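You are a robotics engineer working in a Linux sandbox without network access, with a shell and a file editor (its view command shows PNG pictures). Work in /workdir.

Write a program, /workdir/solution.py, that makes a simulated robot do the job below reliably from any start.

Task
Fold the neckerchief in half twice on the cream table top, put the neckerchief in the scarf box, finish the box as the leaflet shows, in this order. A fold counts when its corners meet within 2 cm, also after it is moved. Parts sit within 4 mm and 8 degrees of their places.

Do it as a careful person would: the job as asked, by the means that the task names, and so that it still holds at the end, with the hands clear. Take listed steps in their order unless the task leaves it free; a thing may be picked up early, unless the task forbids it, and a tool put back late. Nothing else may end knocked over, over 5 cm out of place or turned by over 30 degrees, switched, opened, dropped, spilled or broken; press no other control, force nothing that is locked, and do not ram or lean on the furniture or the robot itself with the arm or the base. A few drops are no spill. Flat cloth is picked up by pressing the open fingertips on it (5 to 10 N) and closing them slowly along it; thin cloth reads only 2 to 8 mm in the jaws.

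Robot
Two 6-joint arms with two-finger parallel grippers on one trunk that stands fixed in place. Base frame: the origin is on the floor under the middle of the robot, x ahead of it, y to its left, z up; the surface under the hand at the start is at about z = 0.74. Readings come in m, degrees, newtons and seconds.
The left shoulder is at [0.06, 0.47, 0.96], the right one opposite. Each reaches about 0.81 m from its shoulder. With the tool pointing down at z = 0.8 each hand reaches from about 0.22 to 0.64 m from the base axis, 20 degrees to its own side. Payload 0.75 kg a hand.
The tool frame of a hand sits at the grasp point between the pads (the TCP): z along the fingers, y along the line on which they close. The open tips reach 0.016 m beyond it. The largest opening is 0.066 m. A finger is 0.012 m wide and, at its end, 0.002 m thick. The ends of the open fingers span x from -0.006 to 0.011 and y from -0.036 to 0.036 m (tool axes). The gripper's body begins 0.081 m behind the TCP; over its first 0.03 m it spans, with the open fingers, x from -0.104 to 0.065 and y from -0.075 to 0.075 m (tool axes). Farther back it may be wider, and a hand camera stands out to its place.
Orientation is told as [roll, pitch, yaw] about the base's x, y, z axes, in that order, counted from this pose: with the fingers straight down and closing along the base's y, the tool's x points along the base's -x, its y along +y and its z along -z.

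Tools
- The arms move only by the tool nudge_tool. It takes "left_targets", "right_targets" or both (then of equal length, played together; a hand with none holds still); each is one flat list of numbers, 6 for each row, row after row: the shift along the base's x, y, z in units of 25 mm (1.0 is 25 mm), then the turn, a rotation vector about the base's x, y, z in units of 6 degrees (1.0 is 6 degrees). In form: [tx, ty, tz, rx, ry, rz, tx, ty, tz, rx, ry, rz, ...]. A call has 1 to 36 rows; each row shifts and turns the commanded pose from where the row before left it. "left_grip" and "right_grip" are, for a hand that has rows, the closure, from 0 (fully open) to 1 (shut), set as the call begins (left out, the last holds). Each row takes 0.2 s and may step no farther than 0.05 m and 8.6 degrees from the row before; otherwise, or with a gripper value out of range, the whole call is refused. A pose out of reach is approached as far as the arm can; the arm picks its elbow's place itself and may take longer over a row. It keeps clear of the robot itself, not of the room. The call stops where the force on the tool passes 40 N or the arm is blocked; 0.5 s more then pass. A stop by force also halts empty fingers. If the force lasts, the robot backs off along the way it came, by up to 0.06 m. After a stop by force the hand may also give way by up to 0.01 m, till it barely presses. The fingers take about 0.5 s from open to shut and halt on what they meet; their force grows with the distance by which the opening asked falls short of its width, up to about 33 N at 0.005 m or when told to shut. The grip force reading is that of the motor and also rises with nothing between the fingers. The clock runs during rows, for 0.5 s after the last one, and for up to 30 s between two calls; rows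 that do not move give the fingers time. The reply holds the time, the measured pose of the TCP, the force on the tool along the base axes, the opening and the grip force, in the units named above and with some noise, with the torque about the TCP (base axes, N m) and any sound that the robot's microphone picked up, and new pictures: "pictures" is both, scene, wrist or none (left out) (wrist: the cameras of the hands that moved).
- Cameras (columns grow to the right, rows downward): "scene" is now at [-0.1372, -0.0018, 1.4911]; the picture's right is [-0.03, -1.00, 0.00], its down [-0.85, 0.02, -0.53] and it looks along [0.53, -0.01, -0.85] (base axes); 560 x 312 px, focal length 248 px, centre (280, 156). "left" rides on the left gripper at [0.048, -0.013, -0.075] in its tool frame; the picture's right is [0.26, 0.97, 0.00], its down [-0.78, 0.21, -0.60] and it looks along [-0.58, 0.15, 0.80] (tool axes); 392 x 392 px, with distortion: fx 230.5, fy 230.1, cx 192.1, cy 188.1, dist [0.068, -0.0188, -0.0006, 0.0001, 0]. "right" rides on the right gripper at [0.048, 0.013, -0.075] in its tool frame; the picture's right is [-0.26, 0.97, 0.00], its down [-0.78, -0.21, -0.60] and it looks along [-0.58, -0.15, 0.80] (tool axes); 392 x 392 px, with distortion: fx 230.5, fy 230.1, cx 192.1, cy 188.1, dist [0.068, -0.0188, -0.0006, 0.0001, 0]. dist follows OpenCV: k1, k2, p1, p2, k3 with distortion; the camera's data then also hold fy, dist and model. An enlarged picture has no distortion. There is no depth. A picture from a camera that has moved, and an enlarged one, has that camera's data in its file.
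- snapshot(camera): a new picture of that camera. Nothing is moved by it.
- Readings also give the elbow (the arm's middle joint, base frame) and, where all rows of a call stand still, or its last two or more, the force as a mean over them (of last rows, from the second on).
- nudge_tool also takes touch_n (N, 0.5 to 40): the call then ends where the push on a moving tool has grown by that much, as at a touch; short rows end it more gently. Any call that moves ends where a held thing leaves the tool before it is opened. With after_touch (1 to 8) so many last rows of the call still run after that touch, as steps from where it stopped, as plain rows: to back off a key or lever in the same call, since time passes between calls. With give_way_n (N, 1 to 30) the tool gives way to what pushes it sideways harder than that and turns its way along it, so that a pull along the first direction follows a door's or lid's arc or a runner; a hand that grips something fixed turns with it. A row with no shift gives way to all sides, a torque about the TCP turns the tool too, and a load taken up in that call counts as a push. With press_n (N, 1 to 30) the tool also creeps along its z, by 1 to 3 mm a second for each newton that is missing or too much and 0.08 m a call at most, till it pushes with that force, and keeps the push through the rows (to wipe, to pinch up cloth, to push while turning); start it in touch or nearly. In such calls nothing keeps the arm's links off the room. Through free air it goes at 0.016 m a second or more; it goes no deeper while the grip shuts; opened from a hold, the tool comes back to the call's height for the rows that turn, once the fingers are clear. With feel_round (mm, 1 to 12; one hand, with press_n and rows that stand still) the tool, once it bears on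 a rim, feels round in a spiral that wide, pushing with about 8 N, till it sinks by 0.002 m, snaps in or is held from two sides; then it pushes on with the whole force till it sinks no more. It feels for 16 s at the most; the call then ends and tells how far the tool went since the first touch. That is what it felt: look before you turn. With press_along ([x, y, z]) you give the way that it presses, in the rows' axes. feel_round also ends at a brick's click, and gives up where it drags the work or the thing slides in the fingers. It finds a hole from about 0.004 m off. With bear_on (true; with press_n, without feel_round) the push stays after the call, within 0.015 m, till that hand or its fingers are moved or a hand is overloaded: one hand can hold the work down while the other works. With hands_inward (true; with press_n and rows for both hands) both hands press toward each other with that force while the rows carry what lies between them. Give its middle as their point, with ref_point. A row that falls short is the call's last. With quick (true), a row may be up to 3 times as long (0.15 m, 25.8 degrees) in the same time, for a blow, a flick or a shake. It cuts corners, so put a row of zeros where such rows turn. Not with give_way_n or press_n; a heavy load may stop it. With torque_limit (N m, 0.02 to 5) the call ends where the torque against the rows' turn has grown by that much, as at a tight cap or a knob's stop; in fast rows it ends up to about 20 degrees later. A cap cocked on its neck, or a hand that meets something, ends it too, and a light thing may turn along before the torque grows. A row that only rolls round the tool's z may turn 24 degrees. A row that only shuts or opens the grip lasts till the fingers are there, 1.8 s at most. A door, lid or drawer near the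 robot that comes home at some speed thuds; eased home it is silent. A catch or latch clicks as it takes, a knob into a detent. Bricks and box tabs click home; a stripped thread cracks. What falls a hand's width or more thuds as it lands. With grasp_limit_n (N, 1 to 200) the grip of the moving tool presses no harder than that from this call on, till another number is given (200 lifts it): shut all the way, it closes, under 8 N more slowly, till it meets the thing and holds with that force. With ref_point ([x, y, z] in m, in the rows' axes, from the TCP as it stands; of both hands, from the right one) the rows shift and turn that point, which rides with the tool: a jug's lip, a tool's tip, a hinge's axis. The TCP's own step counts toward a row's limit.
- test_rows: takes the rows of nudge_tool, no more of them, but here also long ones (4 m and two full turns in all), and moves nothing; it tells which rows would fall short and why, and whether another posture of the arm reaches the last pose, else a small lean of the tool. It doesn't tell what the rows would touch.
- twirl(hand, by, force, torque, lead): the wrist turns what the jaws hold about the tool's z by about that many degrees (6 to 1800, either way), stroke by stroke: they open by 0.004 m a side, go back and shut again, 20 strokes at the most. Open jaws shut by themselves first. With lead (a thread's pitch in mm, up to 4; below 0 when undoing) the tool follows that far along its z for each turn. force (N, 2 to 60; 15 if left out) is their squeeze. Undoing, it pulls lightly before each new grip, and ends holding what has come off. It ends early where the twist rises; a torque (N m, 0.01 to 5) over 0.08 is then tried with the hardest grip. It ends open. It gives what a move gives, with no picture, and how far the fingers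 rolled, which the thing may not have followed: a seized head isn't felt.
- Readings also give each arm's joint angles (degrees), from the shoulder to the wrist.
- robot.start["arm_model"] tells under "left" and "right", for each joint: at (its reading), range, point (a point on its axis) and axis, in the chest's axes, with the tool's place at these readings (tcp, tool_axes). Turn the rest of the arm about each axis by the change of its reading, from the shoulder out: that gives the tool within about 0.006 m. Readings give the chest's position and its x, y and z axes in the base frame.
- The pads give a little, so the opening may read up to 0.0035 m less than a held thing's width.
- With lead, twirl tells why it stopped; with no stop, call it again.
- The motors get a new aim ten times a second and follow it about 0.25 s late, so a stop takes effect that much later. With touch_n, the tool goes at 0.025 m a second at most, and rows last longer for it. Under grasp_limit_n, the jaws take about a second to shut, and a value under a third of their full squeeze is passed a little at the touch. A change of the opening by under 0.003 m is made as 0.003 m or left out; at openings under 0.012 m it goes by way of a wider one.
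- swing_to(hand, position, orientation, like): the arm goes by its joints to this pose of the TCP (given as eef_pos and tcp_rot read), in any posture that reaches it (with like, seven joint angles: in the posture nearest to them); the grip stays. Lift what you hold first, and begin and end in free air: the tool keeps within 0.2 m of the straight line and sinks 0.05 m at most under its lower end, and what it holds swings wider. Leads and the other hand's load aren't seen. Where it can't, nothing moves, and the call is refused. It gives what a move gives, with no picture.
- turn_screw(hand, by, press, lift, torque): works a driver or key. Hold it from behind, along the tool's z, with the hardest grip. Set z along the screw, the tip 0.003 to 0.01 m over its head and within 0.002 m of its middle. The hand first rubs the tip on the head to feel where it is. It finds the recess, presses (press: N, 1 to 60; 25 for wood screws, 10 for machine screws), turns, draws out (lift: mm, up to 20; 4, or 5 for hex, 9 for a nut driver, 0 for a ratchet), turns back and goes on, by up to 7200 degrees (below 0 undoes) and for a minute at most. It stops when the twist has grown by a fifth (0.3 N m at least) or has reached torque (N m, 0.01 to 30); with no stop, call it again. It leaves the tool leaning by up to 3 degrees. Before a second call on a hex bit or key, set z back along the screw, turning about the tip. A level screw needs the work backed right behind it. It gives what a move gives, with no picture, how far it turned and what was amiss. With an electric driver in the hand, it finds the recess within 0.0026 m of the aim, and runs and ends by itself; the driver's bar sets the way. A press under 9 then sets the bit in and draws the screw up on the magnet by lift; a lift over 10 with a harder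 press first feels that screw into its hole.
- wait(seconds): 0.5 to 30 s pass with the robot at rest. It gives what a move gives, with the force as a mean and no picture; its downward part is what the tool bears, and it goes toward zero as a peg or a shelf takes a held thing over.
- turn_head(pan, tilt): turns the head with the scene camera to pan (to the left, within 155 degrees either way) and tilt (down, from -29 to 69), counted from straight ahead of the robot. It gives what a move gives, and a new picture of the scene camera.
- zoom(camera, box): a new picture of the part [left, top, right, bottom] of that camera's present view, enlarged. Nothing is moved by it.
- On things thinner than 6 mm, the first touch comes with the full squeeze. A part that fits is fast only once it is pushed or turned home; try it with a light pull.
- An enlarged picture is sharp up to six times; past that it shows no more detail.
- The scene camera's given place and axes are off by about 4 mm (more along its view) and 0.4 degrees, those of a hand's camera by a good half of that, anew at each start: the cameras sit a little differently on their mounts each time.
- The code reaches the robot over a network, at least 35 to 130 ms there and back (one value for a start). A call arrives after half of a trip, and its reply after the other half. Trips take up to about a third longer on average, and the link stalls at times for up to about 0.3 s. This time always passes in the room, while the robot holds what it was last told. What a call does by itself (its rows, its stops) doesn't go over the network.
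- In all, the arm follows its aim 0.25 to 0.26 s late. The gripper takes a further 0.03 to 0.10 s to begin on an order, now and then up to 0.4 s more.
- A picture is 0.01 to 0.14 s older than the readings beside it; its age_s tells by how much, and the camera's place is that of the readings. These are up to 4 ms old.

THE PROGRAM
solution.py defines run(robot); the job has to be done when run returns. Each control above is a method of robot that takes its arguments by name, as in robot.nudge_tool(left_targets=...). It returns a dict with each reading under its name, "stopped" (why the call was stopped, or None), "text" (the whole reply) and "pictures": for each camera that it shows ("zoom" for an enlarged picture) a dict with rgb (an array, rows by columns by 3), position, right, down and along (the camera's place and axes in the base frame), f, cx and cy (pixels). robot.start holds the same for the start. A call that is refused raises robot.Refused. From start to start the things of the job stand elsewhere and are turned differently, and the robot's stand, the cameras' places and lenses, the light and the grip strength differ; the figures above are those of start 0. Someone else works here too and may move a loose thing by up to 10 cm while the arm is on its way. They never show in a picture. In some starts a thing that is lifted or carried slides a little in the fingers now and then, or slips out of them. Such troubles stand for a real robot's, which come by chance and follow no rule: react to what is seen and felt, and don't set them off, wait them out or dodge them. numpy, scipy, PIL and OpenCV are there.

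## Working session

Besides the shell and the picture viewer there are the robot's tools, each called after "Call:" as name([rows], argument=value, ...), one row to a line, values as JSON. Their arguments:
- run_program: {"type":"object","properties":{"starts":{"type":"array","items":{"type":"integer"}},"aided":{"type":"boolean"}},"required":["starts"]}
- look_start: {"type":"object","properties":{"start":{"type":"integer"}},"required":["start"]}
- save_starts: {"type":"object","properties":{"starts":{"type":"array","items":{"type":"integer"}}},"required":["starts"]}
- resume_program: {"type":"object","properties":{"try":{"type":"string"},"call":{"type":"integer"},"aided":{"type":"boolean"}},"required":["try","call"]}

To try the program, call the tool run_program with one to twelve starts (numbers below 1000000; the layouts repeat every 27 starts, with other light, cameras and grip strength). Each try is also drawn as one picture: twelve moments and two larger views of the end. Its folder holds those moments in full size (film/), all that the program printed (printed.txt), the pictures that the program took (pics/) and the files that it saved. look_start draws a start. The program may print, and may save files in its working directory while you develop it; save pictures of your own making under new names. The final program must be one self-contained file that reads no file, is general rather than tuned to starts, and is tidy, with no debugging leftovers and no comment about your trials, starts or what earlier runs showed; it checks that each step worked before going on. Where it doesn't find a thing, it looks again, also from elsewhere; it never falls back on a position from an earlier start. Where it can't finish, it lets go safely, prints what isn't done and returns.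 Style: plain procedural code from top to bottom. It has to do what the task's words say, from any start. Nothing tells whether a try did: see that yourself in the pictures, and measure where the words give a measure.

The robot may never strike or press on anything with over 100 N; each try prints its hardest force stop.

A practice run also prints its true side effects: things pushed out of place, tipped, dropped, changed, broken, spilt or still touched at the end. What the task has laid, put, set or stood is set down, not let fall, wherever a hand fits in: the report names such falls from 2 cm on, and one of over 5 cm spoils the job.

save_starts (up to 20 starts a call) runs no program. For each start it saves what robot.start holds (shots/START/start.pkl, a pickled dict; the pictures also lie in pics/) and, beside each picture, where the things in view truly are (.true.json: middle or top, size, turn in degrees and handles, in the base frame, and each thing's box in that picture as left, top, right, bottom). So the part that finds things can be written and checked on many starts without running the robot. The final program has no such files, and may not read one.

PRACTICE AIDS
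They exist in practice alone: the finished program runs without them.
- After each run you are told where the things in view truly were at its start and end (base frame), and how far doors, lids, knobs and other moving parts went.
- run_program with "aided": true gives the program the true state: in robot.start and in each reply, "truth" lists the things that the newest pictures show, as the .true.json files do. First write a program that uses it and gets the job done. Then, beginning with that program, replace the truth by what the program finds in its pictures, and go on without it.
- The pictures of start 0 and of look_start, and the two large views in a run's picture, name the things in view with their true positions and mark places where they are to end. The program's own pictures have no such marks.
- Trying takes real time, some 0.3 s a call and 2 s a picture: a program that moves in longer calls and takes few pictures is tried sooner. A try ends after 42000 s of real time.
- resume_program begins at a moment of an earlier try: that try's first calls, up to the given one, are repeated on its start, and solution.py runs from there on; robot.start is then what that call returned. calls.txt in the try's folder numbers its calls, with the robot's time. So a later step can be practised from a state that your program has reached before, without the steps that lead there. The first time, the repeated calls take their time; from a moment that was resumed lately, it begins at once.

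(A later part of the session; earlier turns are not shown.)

```bash
cd /workdir && cat dev/p2_calib.py dev/p3_see.py
```

```text
# ---------------------------------------------------------------- box and lid, and calibration on them

def block(length, width, low, high):
    return np.array([[x * length / 2, y * width / 2, z] for z in (low, high)
                     for x, y in ((1, 1), (-1, 1), (-1, -1), (1, -1))])


BOX_HIGH, LID_HIGH = 0.040, 0.022
SHAPES = {"box": block(0.308, 0.248, 0.0, BOX_HIGH), "lid": block(0.318, 0.258, 0.0, LID_HIGH)}


def find_carton(name, view):
    """The rough place (x, y, yaw of the long side) of the box or the lid, or None."""
    half, cell, low = SHAPES[name][0, :2], 0.005, np.array([0.0, -1.0])
    rgb, seen = plan_of(view, low, (0.95, 1.0), SHAPES[name][-1, 2], cell)
    dark = navy(view, rgb) if name == "lid" else np.clip(-colour(view, rgb, 0.5)[2] - 0.2, 0, 1)
    dark = np.where(seen, dark, 0.3).astype(np.float32)
    grid = np.stack(np.mgrid[-48:49, -48:49], -1) * cell
    best = (0.45, None)
    for yaw in range(-90, 90, 3):
        out = (abs(grid @ np.array([heading(yaw), heading(yaw + 90)]).T) - half).max(-1)
        around = (out > 0.012) & (out < 0.025) if name == "lid" else (out > 0.02) & (out < 0.03)
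        parts = ([(out < -0.003, 1.0), (around, -1.0)] if name == "lid" else
                 [((out > -0.008) & (out < 0.002), 1.0), (out < -0.03, -1.0), (around, -0.3)])
        pattern = sum(weight * part / part.sum() for part, weight in parts).astype(np.float32)
        score = cv2.filter2D(dark, -1, pattern)
        at = np.unravel_index(score.argmax(), score.shape)
        if score[at] > best[0]:
            best = score[at], np.r_[low + np.array(at) * cell, yaw]
    return best[1]


def outline_edges(view, corners, reach, T=None):
    """Points where the picture steps from navy to light, sought within `reach` pixels of a block's outline.

    Each row: the edge's two corners, the share of the way between them, the pixel and the outward normal.
    """
    T = view["T"] if T is None else T
    if "edges" not in view:
        red, blue, _ = colour(view)
        view["edges"] = blue - red, view["rgb"] @ np.array([0.6, 0.4, 0.0]) / W[view["camera"]]["tint"][1]
    blueness, lightness = view["edges"]
    local = (corners - T[:3, 3]) @ T[:3, :3]
    hull = ConvexHull(local[:, :2] / np.maximum(local[:, 2:], 1e-3), qhull_options="QJ").vertices
    share, along = np.linspace(0.04, 0.96, 24)[:, None], np.arange(-reach - 3, reach + 3.01, 0.5)
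    found = []
    for a, b in zip(hull, np.roll(hull, -1)):
        if dist(corners[a], corners[b]) < 0.1:
            continue
        points = corners[a] * (1 - share) + corners[b] * share
        pixels = project(view, points, T)
        tangent = project(view, points + 1e-3 * (corners[b] - corners[a]), T) - pixels
        normal = tangent[:, ::-1] * [1, -1] / np.maximum(np.linalg.norm(tangent, axis=1, keepdims=True), 1e-9)
        lines = pixels[:, None] + normal[:, None] * along[:, None]
        blue, light, inside = sample(blueness, lines), sample(lightness, lines), in_picture(view, lines)
        fits = (light[:, :-12] < 0.6 * light[:, 12:]) & (abs(blue[:, 12:]) < 0.25) & (light[:, 12:] > 0.4)
        if view["camera"] != "scene":       # the black fingers are no carton
            fits &= blue[:, :-12] > 0.3
        rise = (light[:, 7:-5] - light[:, 5:-7]) * (fits & inside[:, :-12] & inside[:, 12:])
        for i in np.flatnonzero(rise.max(1) > 0.06):
            j = rise[i].argmax() + 6
            profile = light[i, j - 5:j + 6]
            profile = np.clip((profile - profile[0]) / max(profile[-1] - profile[0], 0.05), -0.3, 1.3)
            edge = along[j + 5] - (profile[1:] + profile[:-1]).sum() / 4
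            found.append([a, b, share[i, 0], *(pixels[i] + normal[i] * edge), *normal[i]])
    return np.array(found).reshape(-1, 7)


def edge_misses(view, corners, edges, T=None):
    points = corners[edges[:, 0].astype(int)] * (1 - edges[:, 2:3]) + corners[edges[:, 1].astype(int)] * edges[:, 2:3]
    return ((project(view, points, T) - edges[:, 3:5]) * edges[:, 5:]).sum(1)


def carton_corners(name, place, table=None):
    return apply(flat_frame(place, 0.0 if table is None else table - W["table"]), SHAPES[name])


def locate_carton(name):
    """The exact place of the box or the lid on the table, from the head camera; None if it isn't seen."""
    place = find_carton(name, look())
    if place is None:
        return None, None
    view = look_at(carton_corners(name, place), 0.04)
    for reach in (25, 12, 5, 3):
        edges = outline_edges(view, carton_corners(name, place), reach)
        if len(edges) < 30:
            return None, None
        place = least_squares(lambda p: edge_misses(view, carton_corners(name, p), edges), place,
                              loss="soft_l1", f_scale=reach / 8, x_scale=[1e-3, 1e-3, 0.3]).x
    return place, view


def nudged(T, x):
    return T @ frame(x[3:], turn(x[:3]))


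def match_outline(view, corners):
    """Edge points of a block in a hand's picture whose camera place is only roughly known."""
    x, spread = np.zeros(6), np.array([0.05] * 3 + [0.01] * 3)
    for reach in (35, 25, 15, 8, 4, 3):
        edges = outline_edges(view, corners, reach, nudged(view["T"], x))
        if len(edges) < 20:
            return None
        x = least_squares(lambda x: np.r_[edge_misses(view, corners, edges, nudged(view["T"], x)),
                                          x / spread * reach / 8], x, loss="soft_l1", f_scale=reach / 10).x
    return edges if np.median(abs(edge_misses(view, corners, edges, nudged(view["T"], x)))) < 0.4 else None


def aimed_pose(hand, target, yaw, lean, distance):
    """A pose whose camera, from that distance, has the target in the part of its picture that the fingers leave free."""
    R = tool_pose(np.zeros(3), yaw, lean)[:3, :3]
    sight = R @ unit([-0.35, 0.09 * SIDE[hand], 0.98])
    return frame(target - distance * sight - R @ [0.048, -0.013 * SIDE[hand], -0.075], R)


def survey_poses(hand, target):
    """Eight unlike postures from which the hand's camera sees the target."""
    poses = []
    for yaw, lean in ((-100, 15), (-70, -15), (-35, 15), (0, -10), (20, 20), (45, -20), (75, 25), (100, -10)):
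        for distance, less in ((0.36, 0), (0.32, 0), (0.36, 10), (0.32, 10), (0.36, -10), (0.3, 20), (0.3, -20)):
            T = aimed_pose(hand, target, yaw * SIDE[hand], lean - less, distance)
            x, y, z = T[:3, 3]
            if 0.16 < x < 0.55 and y * SIDE[hand] > 0.1 and z > W["table"] + 0.16 and reaches(hand, T):
                poses.append(T)
                break
    return poses


def adjust(views):
    """Fits the joint offsets, the cameras' mounts, the table's height and both cartons' places to the views."""
    arm = [0.015, 0.01, 0.015, 0.04, 0.04, 0.06] + [0.004] * 3 + [0.002] * 3 + [0.002, 0.002, 1e-6] + [0.005] * 3
    spread = np.r_[arm * 2, [0.007] * 3 + [0.005] * 3, [0.02, 0.02, 3.0] * 2, 0.005]
    start = np.r_[np.zeros(42), W["box"], W["lid"], W["table"]]

    def unpack(z):
        x = start + z * spread
        errors = {"scene": {"mount": nudged(np.eye(4), x[36:42])}}
        for hand, part in zip(HANDS, (x[:18], x[18:36])):
            errors[hand] = {"offsets": part[:6], "mount": nudged(np.eye(4), part[6:12]),
                            "base": nudged(frame(shoulder(hand)), part[12:]) @ frame(-shoulder(hand))}
        return errors, {"box": x[42:45], "lid": x[45:48]}, x[48]

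    def misses(z):
        errors, places, table = unpack(z)
        corners = {name: carton_corners(name, place, table) for name, place in places.items()}
        return np.concatenate([edge_misses(view, corners[name], edges, camera_frame(view, errors[view["camera"]]))
                               for view, name, edges in views] + [0.6 * z])

    z = np.zeros(len(start))
    for reach in (4, 3, None):
        z = least_squares(misses, z, loss="soft_l1", f_scale=0.5, max_nfev=15).x
        errors, places, table = unpack(z)
        if reach:
            views = [(view, name, outline_edges(view, carton_corners(name, places[name], table), reach,
                                                camera_frame(view, errors[view["camera"]])))
                     for view, name in {(id(view), name): (view, name) for view, _, _ in views for name in places}.values()]
    for camera, found in errors.items():
        W[camera].update(found)
    W.update(places, table=table)
    return float(np.median(abs(misses(z)))), sum(len(edges) for _, _, edges in views)


def free_lane(margin):
    """The least and the greatest y that are this far from the box and from the lid."""
    return carton_corners("box", W["box"])[:, 1].max() + margin, carton_corners("lid", W["lid"])[:, 1].min() - margin


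def lay_out():
    """Notes the middle of the table and where it begins."""
    W["middle"] = W["box"][1] + 0.385
    W["cloth high"] = 0.05
    view = look()
    red, blue, light = colour(view, plan_of(view, (0.2, W["middle"] - 0.2), (0.3, W["middle"] + 0.3), 0.0, 0.004)[0])
    cream = ((np.hypot(red, blue) < 0.12) & (light > -0.4)).mean(1) > 0.3
    W["near"] = 0.2 + 0.004 * int(np.flatnonzero(np.r_[True, ~cream[:-5]]).max())


def calibrate():
    """Looks at the box and the lid with all three cameras, and from that finds how the readings are off."""
    target = {"left": "lid", "right": "box"}
    for attempt in range(4):
        park(*HANDS)
        head = W["robot"].turn_head(pan=(0, 0, 6, -6)[attempt], tilt=(44, 48, 50, 50)[attempt])
        learn_tint(view_of(head["pictures"]["scene"], "scene"))
        views = []
        for name in SHAPES:
            place, view = locate_carton(name)
            if place is not None:
                W[name] = place
                views.append((view, name, outline_edges(view, carton_corners(name, place), 6)))
        if len(views) < 2:
            continue
        tours = {hand: survey_poses(hand, above(W[target[hand]], 0.02)) for hand in HANDS}
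        seen = {hand: 0 for hand in HANDS}
        for k in range(max(map(len, tours.values()))):
            goals = {hand: tour[k] for hand, tour in tours.items() if k < len(tour)}
            swing(goals, rest=3, pictures="wrist", grips={hand: JAWS for hand in goals})
            for hand in goals:
                view, name = hand_view(hand), target[hand]
                if k == 0:
                    learn_tint(view)
                edges = match_outline(view, carton_corners(name, W[name]))
                if edges is not None:
                    views.append((view, name, edges))
                    seen[hand] += 1
        park(*HANDS)
        again = {name: locate_carton(name)[0] for name in SHAPES}
        if any(place is None or dist(place[:2], W[name][:2]) > 0.002 for name, place in again.items()):
            continue
        if min(seen.values()) < 5:
            continue
        miss, count = adjust(views)
        note("calibrated", seen, miss, count)
        if miss < 0.4 and count > 500:
            W["box at first"] = W["box"].copy()
            lay_out()
            return
    raise Trouble("the box and the lid were not seen clearly")


# ---------------------------------------------------------------- finding the gifts

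# In the leaflet's order: the body's size, its redness and blueness, the hues (directions in the plane of these
# two) that it shows in light and shade, and its pocket's place across the box.
GIFTS = {
    "scent bottle": ((0.0385, 0.0205, 0.024), (0.36, 0.19), (-5, 48), 0.0905),
    "cedar block": ((0.0265, 0.0265, 0.031), (0.44, -0.27), (-52, -15), 0.0428),
    "ring case": ((0.0295, 0.0295, 0.030), (-0.50, -0.14), (160, 245), -0.0010),
    "guest soap": ((0.036, 0.026, 0.028), (0.15, 0.50), (45, 95), -0.0490),
    "lip balm": ((0.023, 0.023, 0.029), (0.17, -1.10), (-92, -66), -0.0945),
}
SEAMS = {"ring case": 0.0185, "lip balm": 0.0185}
POCKET_ROW, POCKET_TOP, POCKET_FLOOR = 0.123, 0.016, 0.004
ROUNDING = 0.002                            # radius of the gifts' edges
COMPASS = np.array([heading(angle) for angle in range(0, 360, 10)])


def gift_mask(view, name):
    """The pixels that have the gift's colour."""
    if "colour" not in view:
        view["colour"] = colour(view, blur=0.6)
    red, blue, light = view["colour"]
    _, own, (first, last), _ = GIFTS[name]
    share = np.hypot(red, blue) / np.linalg.norm(own)
    mask = ((np.degrees(np.arctan2(blue, red)) - first) % 360 < last - first) & (share > 0.4) & (share < 1.8)
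    if name == "scent bottle":              # red cloth next to white looks pink
        mask &= cv2.dilate((red > 0.72).astype(np.uint8), np.ones((5, 5))) == 0
    mask = cv2.morphologyEx(mask.astype(np.uint8), cv2.MORPH_OPEN, cv2.getStructuringElement(cv2.MORPH_CROSS, (3, 3)))
    if name == "guest soap":                # specks of the camera's grain on navy look purple
        labels = cv2.connectedComponents(mask)[1]
        mask &= np.bincount(labels.ravel(), (light > -1.0).ravel())[labels] > 14
    return mask


def pixel_size(view, point):
    return dist(view["T"][:3, 3], point) / view["f"][0]


def gift_patches(view, name):
    """Patches of the gift's colour and of about its size, likeliest first: (score, xy, pixels)."""
    size, own = GIFTS[name][:2]
    mask = gift_mask(view, name)
    band = (0.014 if name == "guest soap" else 0.005) / pixel_size(view, on_level(view, view["centre"], 0.02))
    count, labels = cv2.connectedComponents(cv2.dilate(mask, np.ones((int(np.clip(band, 3, 45)),) * 2)))
    patches = []
    for label in range(1, count):
        rows, columns = np.nonzero((labels == label) & (mask > 0))
        if len(rows) < 12:
            continue
        pixels = np.c_[columns, rows] + 0.5
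        xy = on_level(view, pixels.mean(0), size[2] / 2)[:2]
        whole = project(view, apply(flat_frame([*xy, 20]), block(*size[:2], 0, size[2])))
        areas = [cv2.contourArea(cv2.convexHull(p.astype(np.float32))) for p in (pixels, whole)]
        off = dist([np.median(part[rows, columns]) for part in view["colour"][:2]], own)
        if 0.2 < areas[0] / areas[1] < 1.5 and len(rows) > 0.4 * areas[0] and off < 0.25:
            patches.append((abs(np.log(areas[0] / areas[1] / 0.85)) + 5 * off, xy, pixels))
    return sorted(patches, key=lambda patch: patch[0])


def spread_of(view, points, rounding=0.0):
    """How far the picture of these points reaches in each direction, in pixels."""
    return (project(view, points) @ COMPASS.T).max(0) + rounding / pixel_size(view, points.mean(0))


def gift_misses(view, size, T, pixels):
    """By how much a gift's outline in the picture passes that of its model at the frame T."""
    core = block(size[0] - 2 * ROUNDING, size[1] - 2 * ROUNDING, ROUNDING, size[2] - ROUNDING)
    seen = (pixels @ COMPASS.T).max(0) + 0.5
    return (seen - spread_of(view, apply(T, core), ROUNDING)) * pixel_size(view, T[:3, 3])


def lenient(misses):
    """Misses in millimetres, weighted so that a hidden part of an outline counts for little."""
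    mm = misses * 1000
    return np.where(mm > 0, np.sqrt(2 * (np.hypot(1, mm) - 1)), -0.7 * np.sqrt(np.log1p((mm / 0.7) ** 2)))


def fit_gift(view, size, xy, pixels, height=0.0):
    """The place (x, y, yaw of the long side) that explains a patch best, and how badly it does."""
    fits = [least_squares(lambda p: lenient(gift_misses(view, size, flat_frame(p, height), pixels)), [*xy, yaw],
                          x_scale=[1e-3, 1e-3, 3.0], max_nfev=20)
            for yaw in range(0, 90 if size[0] == size[1] else 180, 30)]
    best = min(fits, key=lambda fit: fit.cost)
    return best.x, float(np.sqrt(np.mean(best.fun ** 2)))


def table_middle():
    """The y of the middle of the free part of the table, between the box and the lid."""
    return W["middle"]


def survey():
    """With the hands out of the way: notes where the box, the lid, the cloth and the gifts are."""
    park(*HANDS)
    look()
    for name in ("lid", "box"):
        place = find_carton(name, W["overview"])
        if place is not None and dist(place[:2], W[name][:2]) > 0.012 and (name == "lid" or dist(W["lid"][:2], W["box"][:2]) > 0.25):
            place = locate_carton(name)[0]
            W[name] = W[name] if place is None else place
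    y = table_middle()
    found, cloth = {}, []
    for side in (1, -1):
        view = look_at([above((x, y + side * across), 0.0) for x in (0.22, 0.8) for across in (-0.03, 0.68)])
        for name in GIFTS:
            for score, xy, _ in gift_patches(view, name):
                if 0.17 < xy[0] < 0.85 and abs(xy[1] - y) < 0.72:
                    on_lid = dist(xy, W["lid"][:2]) < 0.2 and clearance([above(xy, 0.0)], carton_blocks("lid")) < 0.01
                    found.setdefault(name, []).append((score + 2 * on_lid + 8 * max(xy[0] - 0.78, 0), tuple(xy)))
        rgb, seen = plan_of(view, (0.2, y - 0.7), (0.8, y + 0.7), 0.01, 0.005)
        cloth.append(seen & cloth_red(view, rgb))
    W["gifts"] = {name: np.array(min(places)[1]) for name, places in found.items() if min(places)[0] < 2.9}
    cover = cv2.resize((cloth[0] | cloth[1]).astype(np.float32), None, fx=0.25, fy=0.25, interpolation=cv2.INTER_AREA)
    W["cloth"] = np.argwhere(cover > 0.2) * 0.02 + [0.208, y - 0.692]


def cloth_red(view, rgb=None):
    red, blue, _ = colour(view, rgb, 0.6)
    return (red > 0.58) & (blue > -0.08)


def support(view, pixels):
    """The height of what a gift seen at these pixels stands on (the lid, the box's insert or floor, the table), and its xy."""
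    for name, height, start in (("lid", LID_HIGH, -1.0), ("box", POCKET_TOP, POCKET_ROW - 0.029), ("box", 0.011, -1.0)):
        xy = on_level(view, pixels.mean(0), height + 0.014)[:2]
        local = apply(np.linalg.inv(flat_frame(W[name])), [*xy, 0])[:2]
        if local[0] > start and (abs(local) < SHAPES[name][0, :2]).all():
            return height, xy
    return 0.0, on_level(view, pixels.mean(0), 0.014)[:2]


def stances(name):
    """The gift's size and its own frame (z toward its top): as it stands, as it lies with its top along x, and upside down."""
    length, width, high = GIFTS[name][0]
    on_side = (high, length, width), frame([-high / 2, 0, width / 2], [[0, 0, 1], [1, 0, 0], [0, 1, 0]])
    on_end = (high, width, length), frame([-high / 2, 0, length / 2], [[0, 0, 1], [0, 1, 0], [-1, 0, 0]])
    on_top = (length, width, high), frame([0, 0, high], FINGERS_DOWN)
    return [((length, width, high), np.eye(4)), on_side] + [on_end] * (length != width) + [on_top] * (name in SEAMS)


def top_shows(view, name, own):
    """How clearly the cap, or the seam under the gift's lid, shows where it is due for this frame of the gift: 0 to 1."""
    (length, width, _), (red, blue, light) = GIFTS[name][0], view["colour"]
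    if name == "scent bottle":
        return float(np.mean(sample(blue, project(view, apply(own, block(0.006, 0.006, 0.028, 0.032)))) < -0.3))
    if name not in SEAMS:
        return 0.0
    eye, marks = apply(np.linalg.inv(own), view["T"][:3, 3]), []
    for face in COMPASS[::9]:
        if unit(eye)[:2] @ face > 0.25:
            line = face * width / 2 + np.linspace(-0.3, 0.3, 9)[:, None] * width * face[::-1]
            image = red if name == "ring case" else -light
            profile = np.array([sample(image, project(view, apply(own, np.c_[line, np.full(9, z)]))).mean()
                                for z in SEAMS[name] + np.arange(-0.005, 0.0051, 0.0005)])
            marks.append((profile[6:-6] - np.maximum(profile[:-12], profile[12:])).max())
    return float(np.clip(max(marks, default=0) / 0.1, 0, 1))


def gift_in(view, name, near, within):
    """The gift as this picture shows it within some distance of `near`, or None."""
    fits = []
    for _, _, pixels in gift_patches(view, name)[:3]:
        height, xy = support(view, pixels)
        for lying, (size, own) in enumerate(stances(name) if dist(xy, near[:2]) < within else []):
            fitted, miss = fit_gift(view, size, xy, pixels, height)
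            for yaw in range(0, 360 if lying else 1, 90 if abs(size[0] - size[1]) < 0.002 else 180):
                place = fitted + [0, 0, yaw]
                doubt = miss - 0.6 * top_shows(view, name, flat_frame(place, height) @ own) + 0.35 * (lying > 0)
                fits.append({"name": name, "size": size, "place": place, "height": height, "lying": lying > 0, "miss": miss, "doubt": doubt})
    gift = min((fit for fit in fits if fit["miss"] < (2.5 if fit["height"] else 1.4)), key=lambda fit: fit["doubt"], default=None)
    note("gift_in", name, view["camera"], gift and (gift["place"], gift["height"], "LYING" * gift["lying"], "%.2f" % gift["miss"]))
    W["fits"] = fits  # DEV
    return gift
```

```bash
cd /workdir && cat dev/p4_gifts.py
```

```text
# ---------------------------------------------------------------- room for the hands

PLATE = [-0.325, 0.0, 0.0, 0.5, 1.0, 0.11]  # blocks: x, y, yaw, half length, half width, height


def carton_blocks(name):
    length, width, _ = SHAPES[name][0]
    if name == "box":
        return np.array([[*W["box"], length, width, BOX_HIGH]])
    return np.array([[*W["lid"], length, width, LID_HIGH], [*W["lid"], 0.04, 0.07, 0.052]])


def box_parts():
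    """The box's four walls and the insert with the pockets."""
    length, width, _ = SHAPES["box"][0]
    parts = [(x, 0, 0.002, width, BOX_HIGH) for x in (-length, length)] + [(0, y, length, 0.002, BOX_HIGH) for y in (-width, width)]
    parts += [(POCKET_ROW, 0, 0.029, width, POCKET_TOP - 0.003)]
    return np.array([[*apply(flat_frame(W["box"]), [x, y, 0])[:2], W["box"][2], *rest] for x, y, *rest in parts])


def blocks_but(*skipped):
    """All that stands in the way, but for the named things."""
    blocks = [[PLATE]] + [carton_blocks(name) for name in SHAPES if name not in skipped]
    blocks += [[[*xy, 0, 0.017, 0.017, 0.035]] for name, xy in W["gifts"].items() if name not in skipped]
    blocks += [[[*xy, 0, 0.01, 0.01, W["cloth high"]]] for xy in W["cloth"] if "cloth" not in skipped]
    return np.vstack(blocks)


def clearance(points, blocks):
    """The least distance from the points to the blocks; below zero inside one."""
    d = np.asarray(points)[:, None] - np.c_[blocks[:, :2], W["table"] + blocks[:, 5]]
    c, s = heading(blocks[:, 2])
    out = np.stack([abs(d[..., 0] * c + d[..., 1] * s) - blocks[:, 3],
                    abs(d[..., 1] * c - d[..., 0] * s) - blocks[:, 4], d[..., 2]], -1)
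    return float((np.linalg.norm(np.maximum(out, 0), axis=-1) + np.minimum(out.max(-1), 0)).min())


def gripper_points(T, width):
    fingers = [[x, side * (width / 2 + 0.002 + 0.3 * back), TIP - back] for back in (0, 0.012, 0.025, 0.045, 0.07)
               for side in (-1, 1) for x in (-0.006 - 0.1 * back, 0.008 + 0.1 * back)]
    body = [[x, y, -0.081] for x, y in ((0.02, -0.075), (0.02, 0.075), (-0.02, -0.075), (-0.02, 0.075),
                                        (0.06, -0.02), (0.06, 0.02), (0.03, 0.0))]
    return apply(T, fingers + body + [[-0.104, -0.03, -0.105], [-0.104, 0.03, -0.105]])


def touch_down(hand, force=3.0, **options):
    return still([hand], 4, press_n=force, press_along=[0, 0, -1], **options)


def lift(hands, by, **options):
    return glide({hand: [shifted(pose(hand), UP * by)] for hand in hands}, step=0.015, **options)


def back_off(hand, by):
    """Draws the fingers back along their own line."""
    glide({hand: [shifted(pose(hand), -by * pose(hand)[:3, 2])]}, step=0.015)


def sink(hand, goal, stalls, force=14):
    """Lowers the hand in short steps straight over its goal, till it is there, has stalled so often in a row, or presses so hard.

    Steps that never go back up keep the joints' friction, and with it the hand's place, steady.
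    """
    lags = []
    for _ in range(45):
        if pose(hand)[2, 3] < goal[2, 3] or len(lags) == stalls or W["reply"][hand + "_ft_force"][2] > force:
            break
        aim = between(pose(hand), goal, 0.6)
        aim[2, 3] = pose(hand)[2, 3] - 0.003
        glide({hand: [aim]}, rest=1)
        lag = pose(hand)[2, 3] - aim[2, 3]
        lags = lags + [lag] if lag > 0.0017 else []
        note("  sink", (pose(hand) - goal)[:3, 3] * 1000, W["reply"][hand + "_ft_force"])
    if lags:
        nudge({hand: [[0, 0, sum(lags), 0, 0, 0]]})


def release(hand, by=0.016):
    still([hand], 3, {hand: min(opening(hand) + by, JAWS)})
    back_off(hand, 0.06)


def set_down(hand, goal):
    """Lowers what the hand holds till it stands, with the tool at about this pose, and lets go."""
    for room in (0.02, 0.012, 0.005):
        if pose(hand)[2, 3] > goal[2, 3] + room + 0.002:
            glide({hand: [shifted(goal, UP * room)]}, step=0.008, rest=1)
    sink(hand, shifted(goal, -0.006 * UP), 2)
    note("set down", (pose(hand) - goal)[:3, 3] * 1000)
    release(hand)


def unload():
    """Sets down, straight under the hands, a gift or the lid that they still hold."""
    for hand in HANDS:
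        if opening(hand) > 0.015 and W["reply"][hand + "_gripper_force"] > 5:
            sink(hand, shifted(pose(hand), UP * (W["table"] + 0.008 - tips(hand)[2])), 3)
            release(hand)


def over_all(hand, goal, **options):
    """Takes the empty hand to a pose by a way that passes over everything on the table."""
    for T in (pose(hand), goal):
        short = W["table"] + 0.11 - apply(T, [0, 0, TIP])[2]
        high = shifted(T, UP * short)
        if short > 0.01 and reaches(hand, high):
            swing({hand: high}, step=0.035)
    swing({hand: goal}, step=0.03, **options)


# ---------------------------------------------------------------- the gifts

GIFT_SQUEEZE = 15
PUSH = 25                                   # the most that a gift is pushed into its pocket with


def grip_pose(gift, grip):
    """The tool's pose on a gift; grip: the yaw from the gift's own, the lean, and the height over the gift's foot."""
    yaw, lean, height = grip
    point = apply(flat_frame(gift["place"], gift["height"]), [0.003 * gift["lying"], 0, height + 0.00014 * abs(lean)])
    return tool_pose(point, gift["place"][2] + yaw, lean, depth=TIP - 0.003)


def grip_width(gift, grip):
    return gift["size"][0 if round(grip[0] / 90) % 2 else 1]


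def pose_cost(hand, T, width, blocks, room, margin=3.0):
    """How awkward a pose over the table is; None if the hand cannot take it and come to it along its fingers."""
    poses, points = (T, shifted(T, -0.06 * T[:3, 2]), shifted(T, UP * (0.025 + 0.005 * margin))), gripper_points(T, width)
    if points[:, 2].min() < W["table"] or not all(reaches(hand, near, margin=margin) for near in poses):
        return None
    return 0.4 * abs(solve_arm(hand, T, margin=margin)[5]) + 300 * max(room - clearance(points, blocks), 0)


def plan_grip(hand, gift, turns, leans, heights, margin=3.0):
    """The best grip among these turns, leans and heights, with its cost; the grip is None if there is none."""
    place, best = gift["place"], (None, np.inf)
    blocks = np.vstack([blocks_but(gift["name"], "box", *["cloth"] * (gift["height"] > 0)), box_parts()])
    for yaw in turns:
        for height in heights:
            for lean in leans:
                grip = yaw, lean if abs(wrap(place[2] + yaw - outward(hand, place))) < 90 else -lean, height
                cost = pose_cost(hand, grip_pose(gift, grip), grip_width(gift, grip) + 0.02, blocks, 0.006, margin)
                if cost is not None:
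                    best = min(best, (grip, cost + lean / 20 + abs(wrap(yaw, 90)) / 10 + 20 * (height - heights[0])), key=lambda choice: choice[1])
                    break
    return best


def pocket_turns(name):
    """The yaws, from a gift's own, of the grips with which the fingers have room at its pocket."""
    length, width, _ = GIFTS[name][0]
    return (0, 90, 180, 270) if length == width else (0, 180) if name == "scent bottle" else (90, 270)


def any_grip(hand, gift):
    if gift.get("wedged"):
        return plan_grip(hand, gift, (0, 180) if gift["name"] == "scent bottle" else (90, 270), [0], [0.017])
    grip, cost = plan_grip(hand, gift, range(0, 360, 15), range(0, 61, 6), (0.01, 0.017) if gift["height"] else (0.01,))
    if grip is None:                        # it may stand at the very end of the reach
        grip, cost = plan_grip(hand, gift, range(0, 360, 15), (48, 51, 45, 54, 57), (0.01, 0.016), 0.0)
    return grip, cost


def holds(hand, width):
    return width - 0.005 < opening(hand) < width + 0.003


def place_from_close(hand, gift):
    """A gift's place in the picture of the hand that is over it; None if it is not where it was."""
    size, place, view = gift["size"], gift["place"], hand_view(hand)
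    fits = [fit_gift(view, size, place[:2], pixels, gift["height"]) for _, xy, pixels in gift_patches(view, gift["name"])[:3]
            if dist(xy, place[:2]) < 0.02 + 2 * gift["height"]]
    seen, miss = min(fits, key=lambda fit: fit[1], default=(place, np.inf))
    turned = wrap(seen[2] - place[2], 90 if abs(size[0] - size[1]) < 0.002 else 180)
    note("close", gift["name"], (seen - place) * [1000, 1000, 0], turned, miss)
    if miss > (2.5 if gift["height"] else 1.4):
        return None
    place = np.r_[seen[:2], place[2] + turned]
    if abs(turned) > 20 or dist(place[:2], gift["place"][:2]) > 0.015:
        W["seen close"] = {**gift, "place": place}
        return None
    return place


def take_gift(hand, gift, grip):
    """Looks at the gift from close by and grips it. Gives the gift's frame in the tool's, or None."""
    size, width, T = gift["size"], grip_width(gift, grip), grip_pose(gift, grip)
    over_all(hand, shifted(T, -0.06 * T[:3, 2]), grips={hand: JAWS}, rest=2, pictures="wrist")
    place = gift["place"].copy() if gift.get("wedged") else place_from_close(hand, gift)
    if place is None:
        return None
    T = grip_pose({**gift, "place": place}, grip)
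    near = shifted(T, -0.03 * T[:3, 2])
    glide({hand: [near]}, step=0.015, rest=1, grips={hand: width + 0.02 + 0.0004 * abs(wrap(grip[0], 90))})
    settle({hand: near})
    glide({hand: [T]}, step=0.01, rest=1)
    if gap(pose(hand), T)[0] < 0.009:
        settle({hand: T}, 0.0015)
    note("at grip", (pose(hand) - T)[:3, 3] * 1000)
    still([hand], 5, {hand: 0}, grasp_limit_n=GIFT_SQUEEZE)
    note("gripped", opening(hand), W["reply"][hand + "_gripper_force"], (pose(hand) - T)[:3, 3] * 1000)
    if opening(hand) < min(size) - 0.006:
        release(hand, width + 0.02)
        return None
    if holds(hand, width):                  # the jaws have turned it square to themselves, and centred it
        place[2] += wrap(grip[0], 90)
    held = np.linalg.inv(pose(hand)) @ flat_frame(place, gift["height"])
    held[1, 3] = 0.0
    return held


def low_path(hand, gift, held, now, goal):
    """Poses that carry a gift level from the frame `now` to just over its goal (x, y, yaw), no higher than need be."""
    size, blocks = gift["size"], blocks_but(gift["name"])
    start = np.r_[now[:2, 3], bearing(now[:, 0])]
    roll = [wrap(bearing(np.cross((flat_frame(place) @ np.linalg.inv(held))[:3, 1], UP)) - outward(hand, place))
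            for place in (start, goal)]
    spin = roll[1] - roll[0] + outward(hand, goal) - outward(hand, start)
    count = int(max(dist(start[:2], goal[:2]) / 0.02, abs(spin) / 7)) + 2
    places = np.linspace(start, [goal[0], goal[1], start[2] + spin], count)
    heights = []
    for place in places:
        points = np.vstack([apply(flat_frame(place), block(*size[:2], 0, 0.01)),
                            gripper_points(flat_frame(place) @ np.linalg.inv(held), size[0])])
        height = 0.014
        while height < 0.12 and clearance(points + UP * height, blocks) < 0.014:
            height += 0.005
        heights.append(height)
    heights = [max(height - 0.012 * max(abs(i - k) - 1, 0) for k, height in enumerate(heights)) for i in range(count)]
    return [flat_frame(place, height) @ np.linalg.inv(held) for place, height in zip(places, heights)]


def carry_gift(hand, gift, held, goal):
    """Carries the gift to just over its goal; False if it has left the fingers."""
    path = low_path(hand, gift, held, pose(hand) @ held, goal)
    for poses in (path[:1], path[1:]):
        glide({hand: poses}, step=0.021, rest=1)
        if opening(hand) < min(gift["size"]) - 0.006:
            return False
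        settle({hand: poses[-1]}, 0.005, 1)
    if gap(pose(hand), path[-1])[0] > 0.02:
        raise Trouble(f"the way of the {gift['name']} is blocked")
    return True


def righting(T, gift, spin):
    """Poses from the grip T on that lift a lying gift, turn its top up and hold it where it then stands."""
    middle, across = above(gift["place"], gift["size"][2] / 2), np.append(heading(gift["place"][2] + 90), 0)
    steps = [(0, 0.034), *((t, 0.034) for t in np.linspace(0.2, 1, 5)), (1, gift["size"][0] / 2)]
    return [frame(above(middle, height), turn(UP * np.radians(spin * t)) @ turn(-across * np.pi / 2 * t)) @ shifted(T, -middle)
            for t, height in steps]


def plan_righting(gift):
    """(hand, grip, spin) by which a lying gift can be stood on its foot where it is; None if there is none."""
    blocks = blocks_but(gift["name"])
    for spin in (0, 35, -35, 70, -70):
        for hand in HANDS[::-1]:
            for grip in ((0, -39, 0.009), (180, 51, 0.009), (0, -33, 0.009), (180, 57, 0.009)):
                T = grip_pose(gift, grip)
                path = [shifted(T, -0.06 * T[:3, 2]), T, *righting(T, gift, spin)]
                path.append(shifted(path[-1], -0.06 * path[-1][:3, 2]))
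                if reaches(hand, *path) and min(clearance(gripper_points(T, gift["size"][1] + 0.02), blocks) for T in path) > 0.015:
                    return hand, grip, spin
    return None


def stand_up(gift, hand, grip, spin):
    held = take_gift(hand, gift, grip)
    if held is not None:
        T = pose(hand) @ held
        *path, goal = righting(pose(hand), {**gift, "place": np.r_[T[:2, 3], bearing(T[:, 0])]}, spin)
        glide({hand: path}, step=0.012, rest=1)
        if opening(hand) > min(gift["size"]) - 0.006:
            set_down(hand, goal)


def free_spot(hand, gift, grip, price, suits):
    """The place on bare table, clear of all else, to which the hand can carry the gift at the lowest price(xy)."""
    blocks, y = blocks_but(gift["name"]), table_middle()
    spots = [(price(xy), xy) for xy in np.mgrid[0.26 + ahead():0.63:0.02, y - 0.6:y + 0.61:0.02].reshape(2, -1).T
             if 0.24 < dist(xy, shoulder(hand)[:2]) < 0.68]
    spots = [(cost + 60 * max(0.06 - room, 0), xy) for cost, xy in spots if cost < np.inf
             for room in [clearance([above(xy, 0.0)], blocks)] if room > 0.035]
    now = flat_frame(gift["place"] + [0, 0, wrap(grip[0], 90)], gift["height"])
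    held = np.linalg.inv(grip_pose(gift, grip)) @ now
    choices = []
    for cost, xy in sorted(spots, key=lambda spot: spot[0])[:40]:
        for yaw in range(0, 360, 45):
            awkward = pose_cost(hand, flat_frame([*xy, yaw]) @ np.linalg.inv(held), max(gift["size"]) + 0.016, blocks, 0.015)
            if awkward is not None:
                choices.append((cost + awkward, (*xy, yaw)))
    for _, goal in sorted(choices)[:120]:
        if suits({**gift, "place": np.array(goal), "height": 0.0}) and reaches(hand, *low_path(hand, gift, held, now, goal), margin=0.0):
            return np.array(goal)
    return None


def move_gift(hand, gift, price, suits=bool):
    """Moves a gift to a free spot of the table; False if there is no way to."""
    grip = any_grip(hand, gift)[0]
    goal = None if grip is None else free_spot(hand, gift, grip, price, suits)
    note("move", hand, gift["name"], gift["place"], grip, goal)
    if goal is None:
        return False
    held = take_gift(hand, gift, grip)
    if held is not None and carry_gift(hand, gift, held, goal):
        set_down(hand, flat_frame(goal) @ np.linalg.inv(held))
    return True


def locate_gift(name):
    """A gift that the last survey has found, from closer by; None if it is not there."""
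    xy, close = W["gifts"].get(name), W.pop("seen close", None)
    if xy is not None and close is not None and close["name"] == name and dist(close["place"][:2], xy) < 0.025:
        return close
    return None if xy is None else gift_in(look_at([above(xy, 0.015)], 0.04), name, xy, 0.035)


def search_gift(name):
    """Looks with the hands' cameras for a gift that the head camera does not show."""
    for hand, xy in (("right", W["box"][:2] + [0.12, 0.0]), ("right", W["box"][:2] + [-0.05, 0.1]), ("left", W["lid"][:2] + [0.1, 0.0]),
                     ("left", (0.45, cloth_middle()))):
        poses = (aimed_pose(hand, above(xy, 0.0), outward(hand, xy), lean, 0.34) for lean in (15, 30, 0, 45))
        T = next((T for T in poses if reaches(hand, T)), None)
        if T is not None:
            swing({hand: T}, rest=2, pictures="wrist", grips={hand: JAWS})
            gift = gift_in(hand_view(hand), name, xy, 0.3)
            park(hand)
            if gift is not None:
                return gift
    return None


def in_cloth_zone(xy, margin=0.0):
    """Whether the cloth passes here as it is spread, folded and drawn into the box."""
    x, y = xy[0] - margin, xy[1]
    return (x < 0.74 and abs(y - cloth_middle()) < 0.29 + margin) or (x < W["box"][0] + 0.25 and W["box"][1] - 0.05 - margin < y < cloth_middle())


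def clear_the_table():
    """Moves the gifts that stand where the cloth is to be spread to one side."""
    stays = []
    for _ in range(14):
        survey()
        inside = [name for name, xy in W["gifts"].items() if in_cloth_zone(xy) and stays.count(name) < 2]
        if not inside:
            return
        name = min(inside, key=lambda name: (stays.count(name), W["gifts"][name][0]))
        gift = locate_gift(name)
        hands = [] if gift is None else sorted(HANDS, key=lambda hand: any_grip(hand, gift)[1] + 1.5 * (hand == "left"))
        if not any(move_gift(hand, gift, lambda xy: np.inf if in_cloth_zone(xy, 0.03) else
                             3 * dist(xy, gift["place"][:2]) + 20 * max(dist(xy, shoulder(hand)[:2]) - 0.53, 0)) for hand in hands):
            stays.append(name)


def pocket_place(name):
    return np.r_[apply(flat_frame(W["box"]), [POCKET_ROW, GIFTS[name][3], 0])[:2], W["box"][2] + 90]


def push_home(hand, held, goal, rim, home):
    """Sets what the hand holds over its seat, whose rim and floor are at these heights, and pushes it in."""
    def height():
        return (pose(hand) @ held)[2, 3] - W["table"]

    def seat(height):
        return flat_frame(goal, height) @ np.linalg.inv(held)

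    def off(tag):  # DEV
        T = np.linalg.inv(flat_frame(goal)) @ pose(hand) @ held  # DEV
        note(tag, T[:3, 3] * 1000, np.degrees(turn_of(T[:3, :3])), W["reply"][hand + "_ft_force"], opening(hand))  # DEV
    for room in (0.022, 0.015, 0.009):
        glide({hand: [seat(min(rim + room, height() - 0.002))]}, step=0.008, rest=1)
    sink(hand, seat(rim + 0.006), 3, PUSH)
    across = np.append(heading(outward(hand, goal) + 90), 0)
    for _ in range(6):                      # the waist's friction takes up some millimetres of each correction
        aside = (seat(rim) - pose(hand))[:3, 3] @ across
        if abs(aside) > 0.0008:
            nudge({hand: [np.r_[np.clip(aside, -0.003, 0.003) * across, 0, 0, 0], np.zeros(6)]})
    off("over")
    sink(hand, seat(home - 0.003), 3, PUSH)
    off("sunk")
    if abs(height() - rim) < 0.003:
        still([hand], 5, press_n=8, feel_round=4)
        off("felt")
        sink(hand, seat(home - 0.003), 3, PUSH)
        off("sunk")
    return height() < home + 0.006


def seat_gift(gift, grip):
    """Takes the gift with upright fingers and pushes it into its pocket; puts it back if it won't go in."""
    hand, name = "right", gift["name"]
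    held = take_gift(hand, gift, grip)
    if held is not None and not holds(hand, grip_width(gift, grip)):
        release(hand)
    elif held is not None:
        goal = np.r_[pocket_place(name)[:2], W["box"][2] + (90 if name == "scent bottle" else 0) - grip[0]]
        if carry_gift(hand, gift, held, goal) and push_home(hand, held, goal, POCKET_TOP, POCKET_FLOOR):
            release(hand, 0.008)
        elif opening(hand) > min(gift["size"]) - 0.006 and carry_gift(hand, gift, held, gift["place"]):
            set_down(hand, flat_frame(gift["place"]) @ np.linalg.inv(held))


def press_down(name):
    """Pushes with shut fingertips on a gift that stands too high in its pocket."""
    top = GIFTS[name][0][2] + POCKET_FLOOR + 0.009 * (name == "scent bottle")
    goal = tool_pose(above(pocket_place(name), top), W["box"][2])
    over_all("right", shifted(goal, UP * 0.05), grips={"right": 0.004})
    for room in (0.033, 0.024, 0.016):
        glide({"right": [shifted(goal, UP * room)]}, step=0.01, rest=1)
    sink("right", shifted(goal, -0.003 * UP), 3, PUSH)
    note("pressed down", name, (pose("right") - goal)[:3, 3] * 1000)
    back_off("right", 0.06)


def off_seat(view, name):
    """How far from down in its pocket the head camera shows a gift; one that stands too high seems to lie farther off."""
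    length, width, high = GIFTS[name][0]
    pocket, sunk, least = pocket_place(name), POCKET_TOP - 0.002, np.inf
    for _, xy, pixels in gift_patches(view, name)[:2]:
        if dist(xy, pocket[:2]) < 0.04:
            place, miss = fit_gift(view, (length, width, high + POCKET_FLOOR - sunk), xy, pixels, sunk)
            note("seated?", name, (place - pocket) * [1000, 1000, 1], miss)
            least = min(least, dist(place[:2], pocket[:2]) + 0.003 * (miss > 1.3))
    return least


def close_to(x, y, weight=5):
    """A price that grows with the distance from a place."""
    return lambda xy: weight * dist(xy, (x + ahead(), y))


def pull_out(name):
    """Takes a gift that is wedged askew in its pocket back to the table. The closing jaws right it."""
    gift = {"name": name, "size": GIFTS[name][0], "place": pocket_place(name), "height": POCKET_FLOOR + 0.002, "lying": False, "wedged": True}
    survey()
    move_gift("right", gift, close_to(0.42, W["box"][1] + 0.22))


def forward_gift(name):
    """Takes a gift one step nearer to its pocket: onto its foot, to where the right hand reaches it upright, or in."""
    survey()
    gift = locate_gift(name) or search_gift(name)
    if gift is None:
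        return
    if gift["height"] == 0 and gift["lying"]:
        way = plan_righting(gift)
        note("righting", name, way)
        if way is not None:
            return stand_up(gift, *way)
    elif gift["height"] == 0:
        grip, cost = plan_grip("right", gift, pocket_turns(name), [0], [0.017])
        note("pack", name, gift["place"], grip, cost)
        if cost < 2.0:
            return seat_gift(gift, grip)
    costs = {hand: any_grip(hand, gift)[1] for hand in HANDS}
    for hand in HANDS[::-1] if costs["right"] < max(3.0, costs["left"]) else HANDS:
        if gift["lying"] and move_gift(hand, gift, close_to(0.36, W["box"][1] + 0.3), plan_righting):
            return
        if move_gift(hand, gift, close_to(0.42, W["box"][1] + 0.22) if hand == "right" else close_to(0.33, -0.02, 15)):
            return


def pack_gifts():
    """Puts the gifts into their pockets in the leaflet's order, till all of them are seen there."""
    steps, loose = {name: [forward_gift] for name in GIFTS}, list(GIFTS)
    for _ in range(60):
        try:
            park(*HANDS)
            box = locate_carton("box")[0]
            W["box"] = W["box"] if box is None else box
            view = look_at([above(pocket_place(name), 0.025) for name in GIFTS], 0.035)
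            offs = {name: off_seat(view, name) for name in GIFTS}
            loose = [name for name in GIFTS if offs[name] > 0.003]
            name = next((name for name in loose if len(steps[name]) < 15), None)
            if name is None:
                break
            if_wedged = {forward_gift: press_down, press_down: pull_out, pull_out: forward_gift}[steps[name][-1]]
            steps[name].append(if_wedged if offs[name] < 0.012 else forward_gift)
            note("GIFT", name, steps[name][-1].__name__)
            steps[name][-1](name)
        except Exception as trouble:
            note("TROUBLE", trouble, where())
            free_the_hands(trouble)
    if loose:
        raise Trouble("not in its pocket: " + ", ".join(loose))
```

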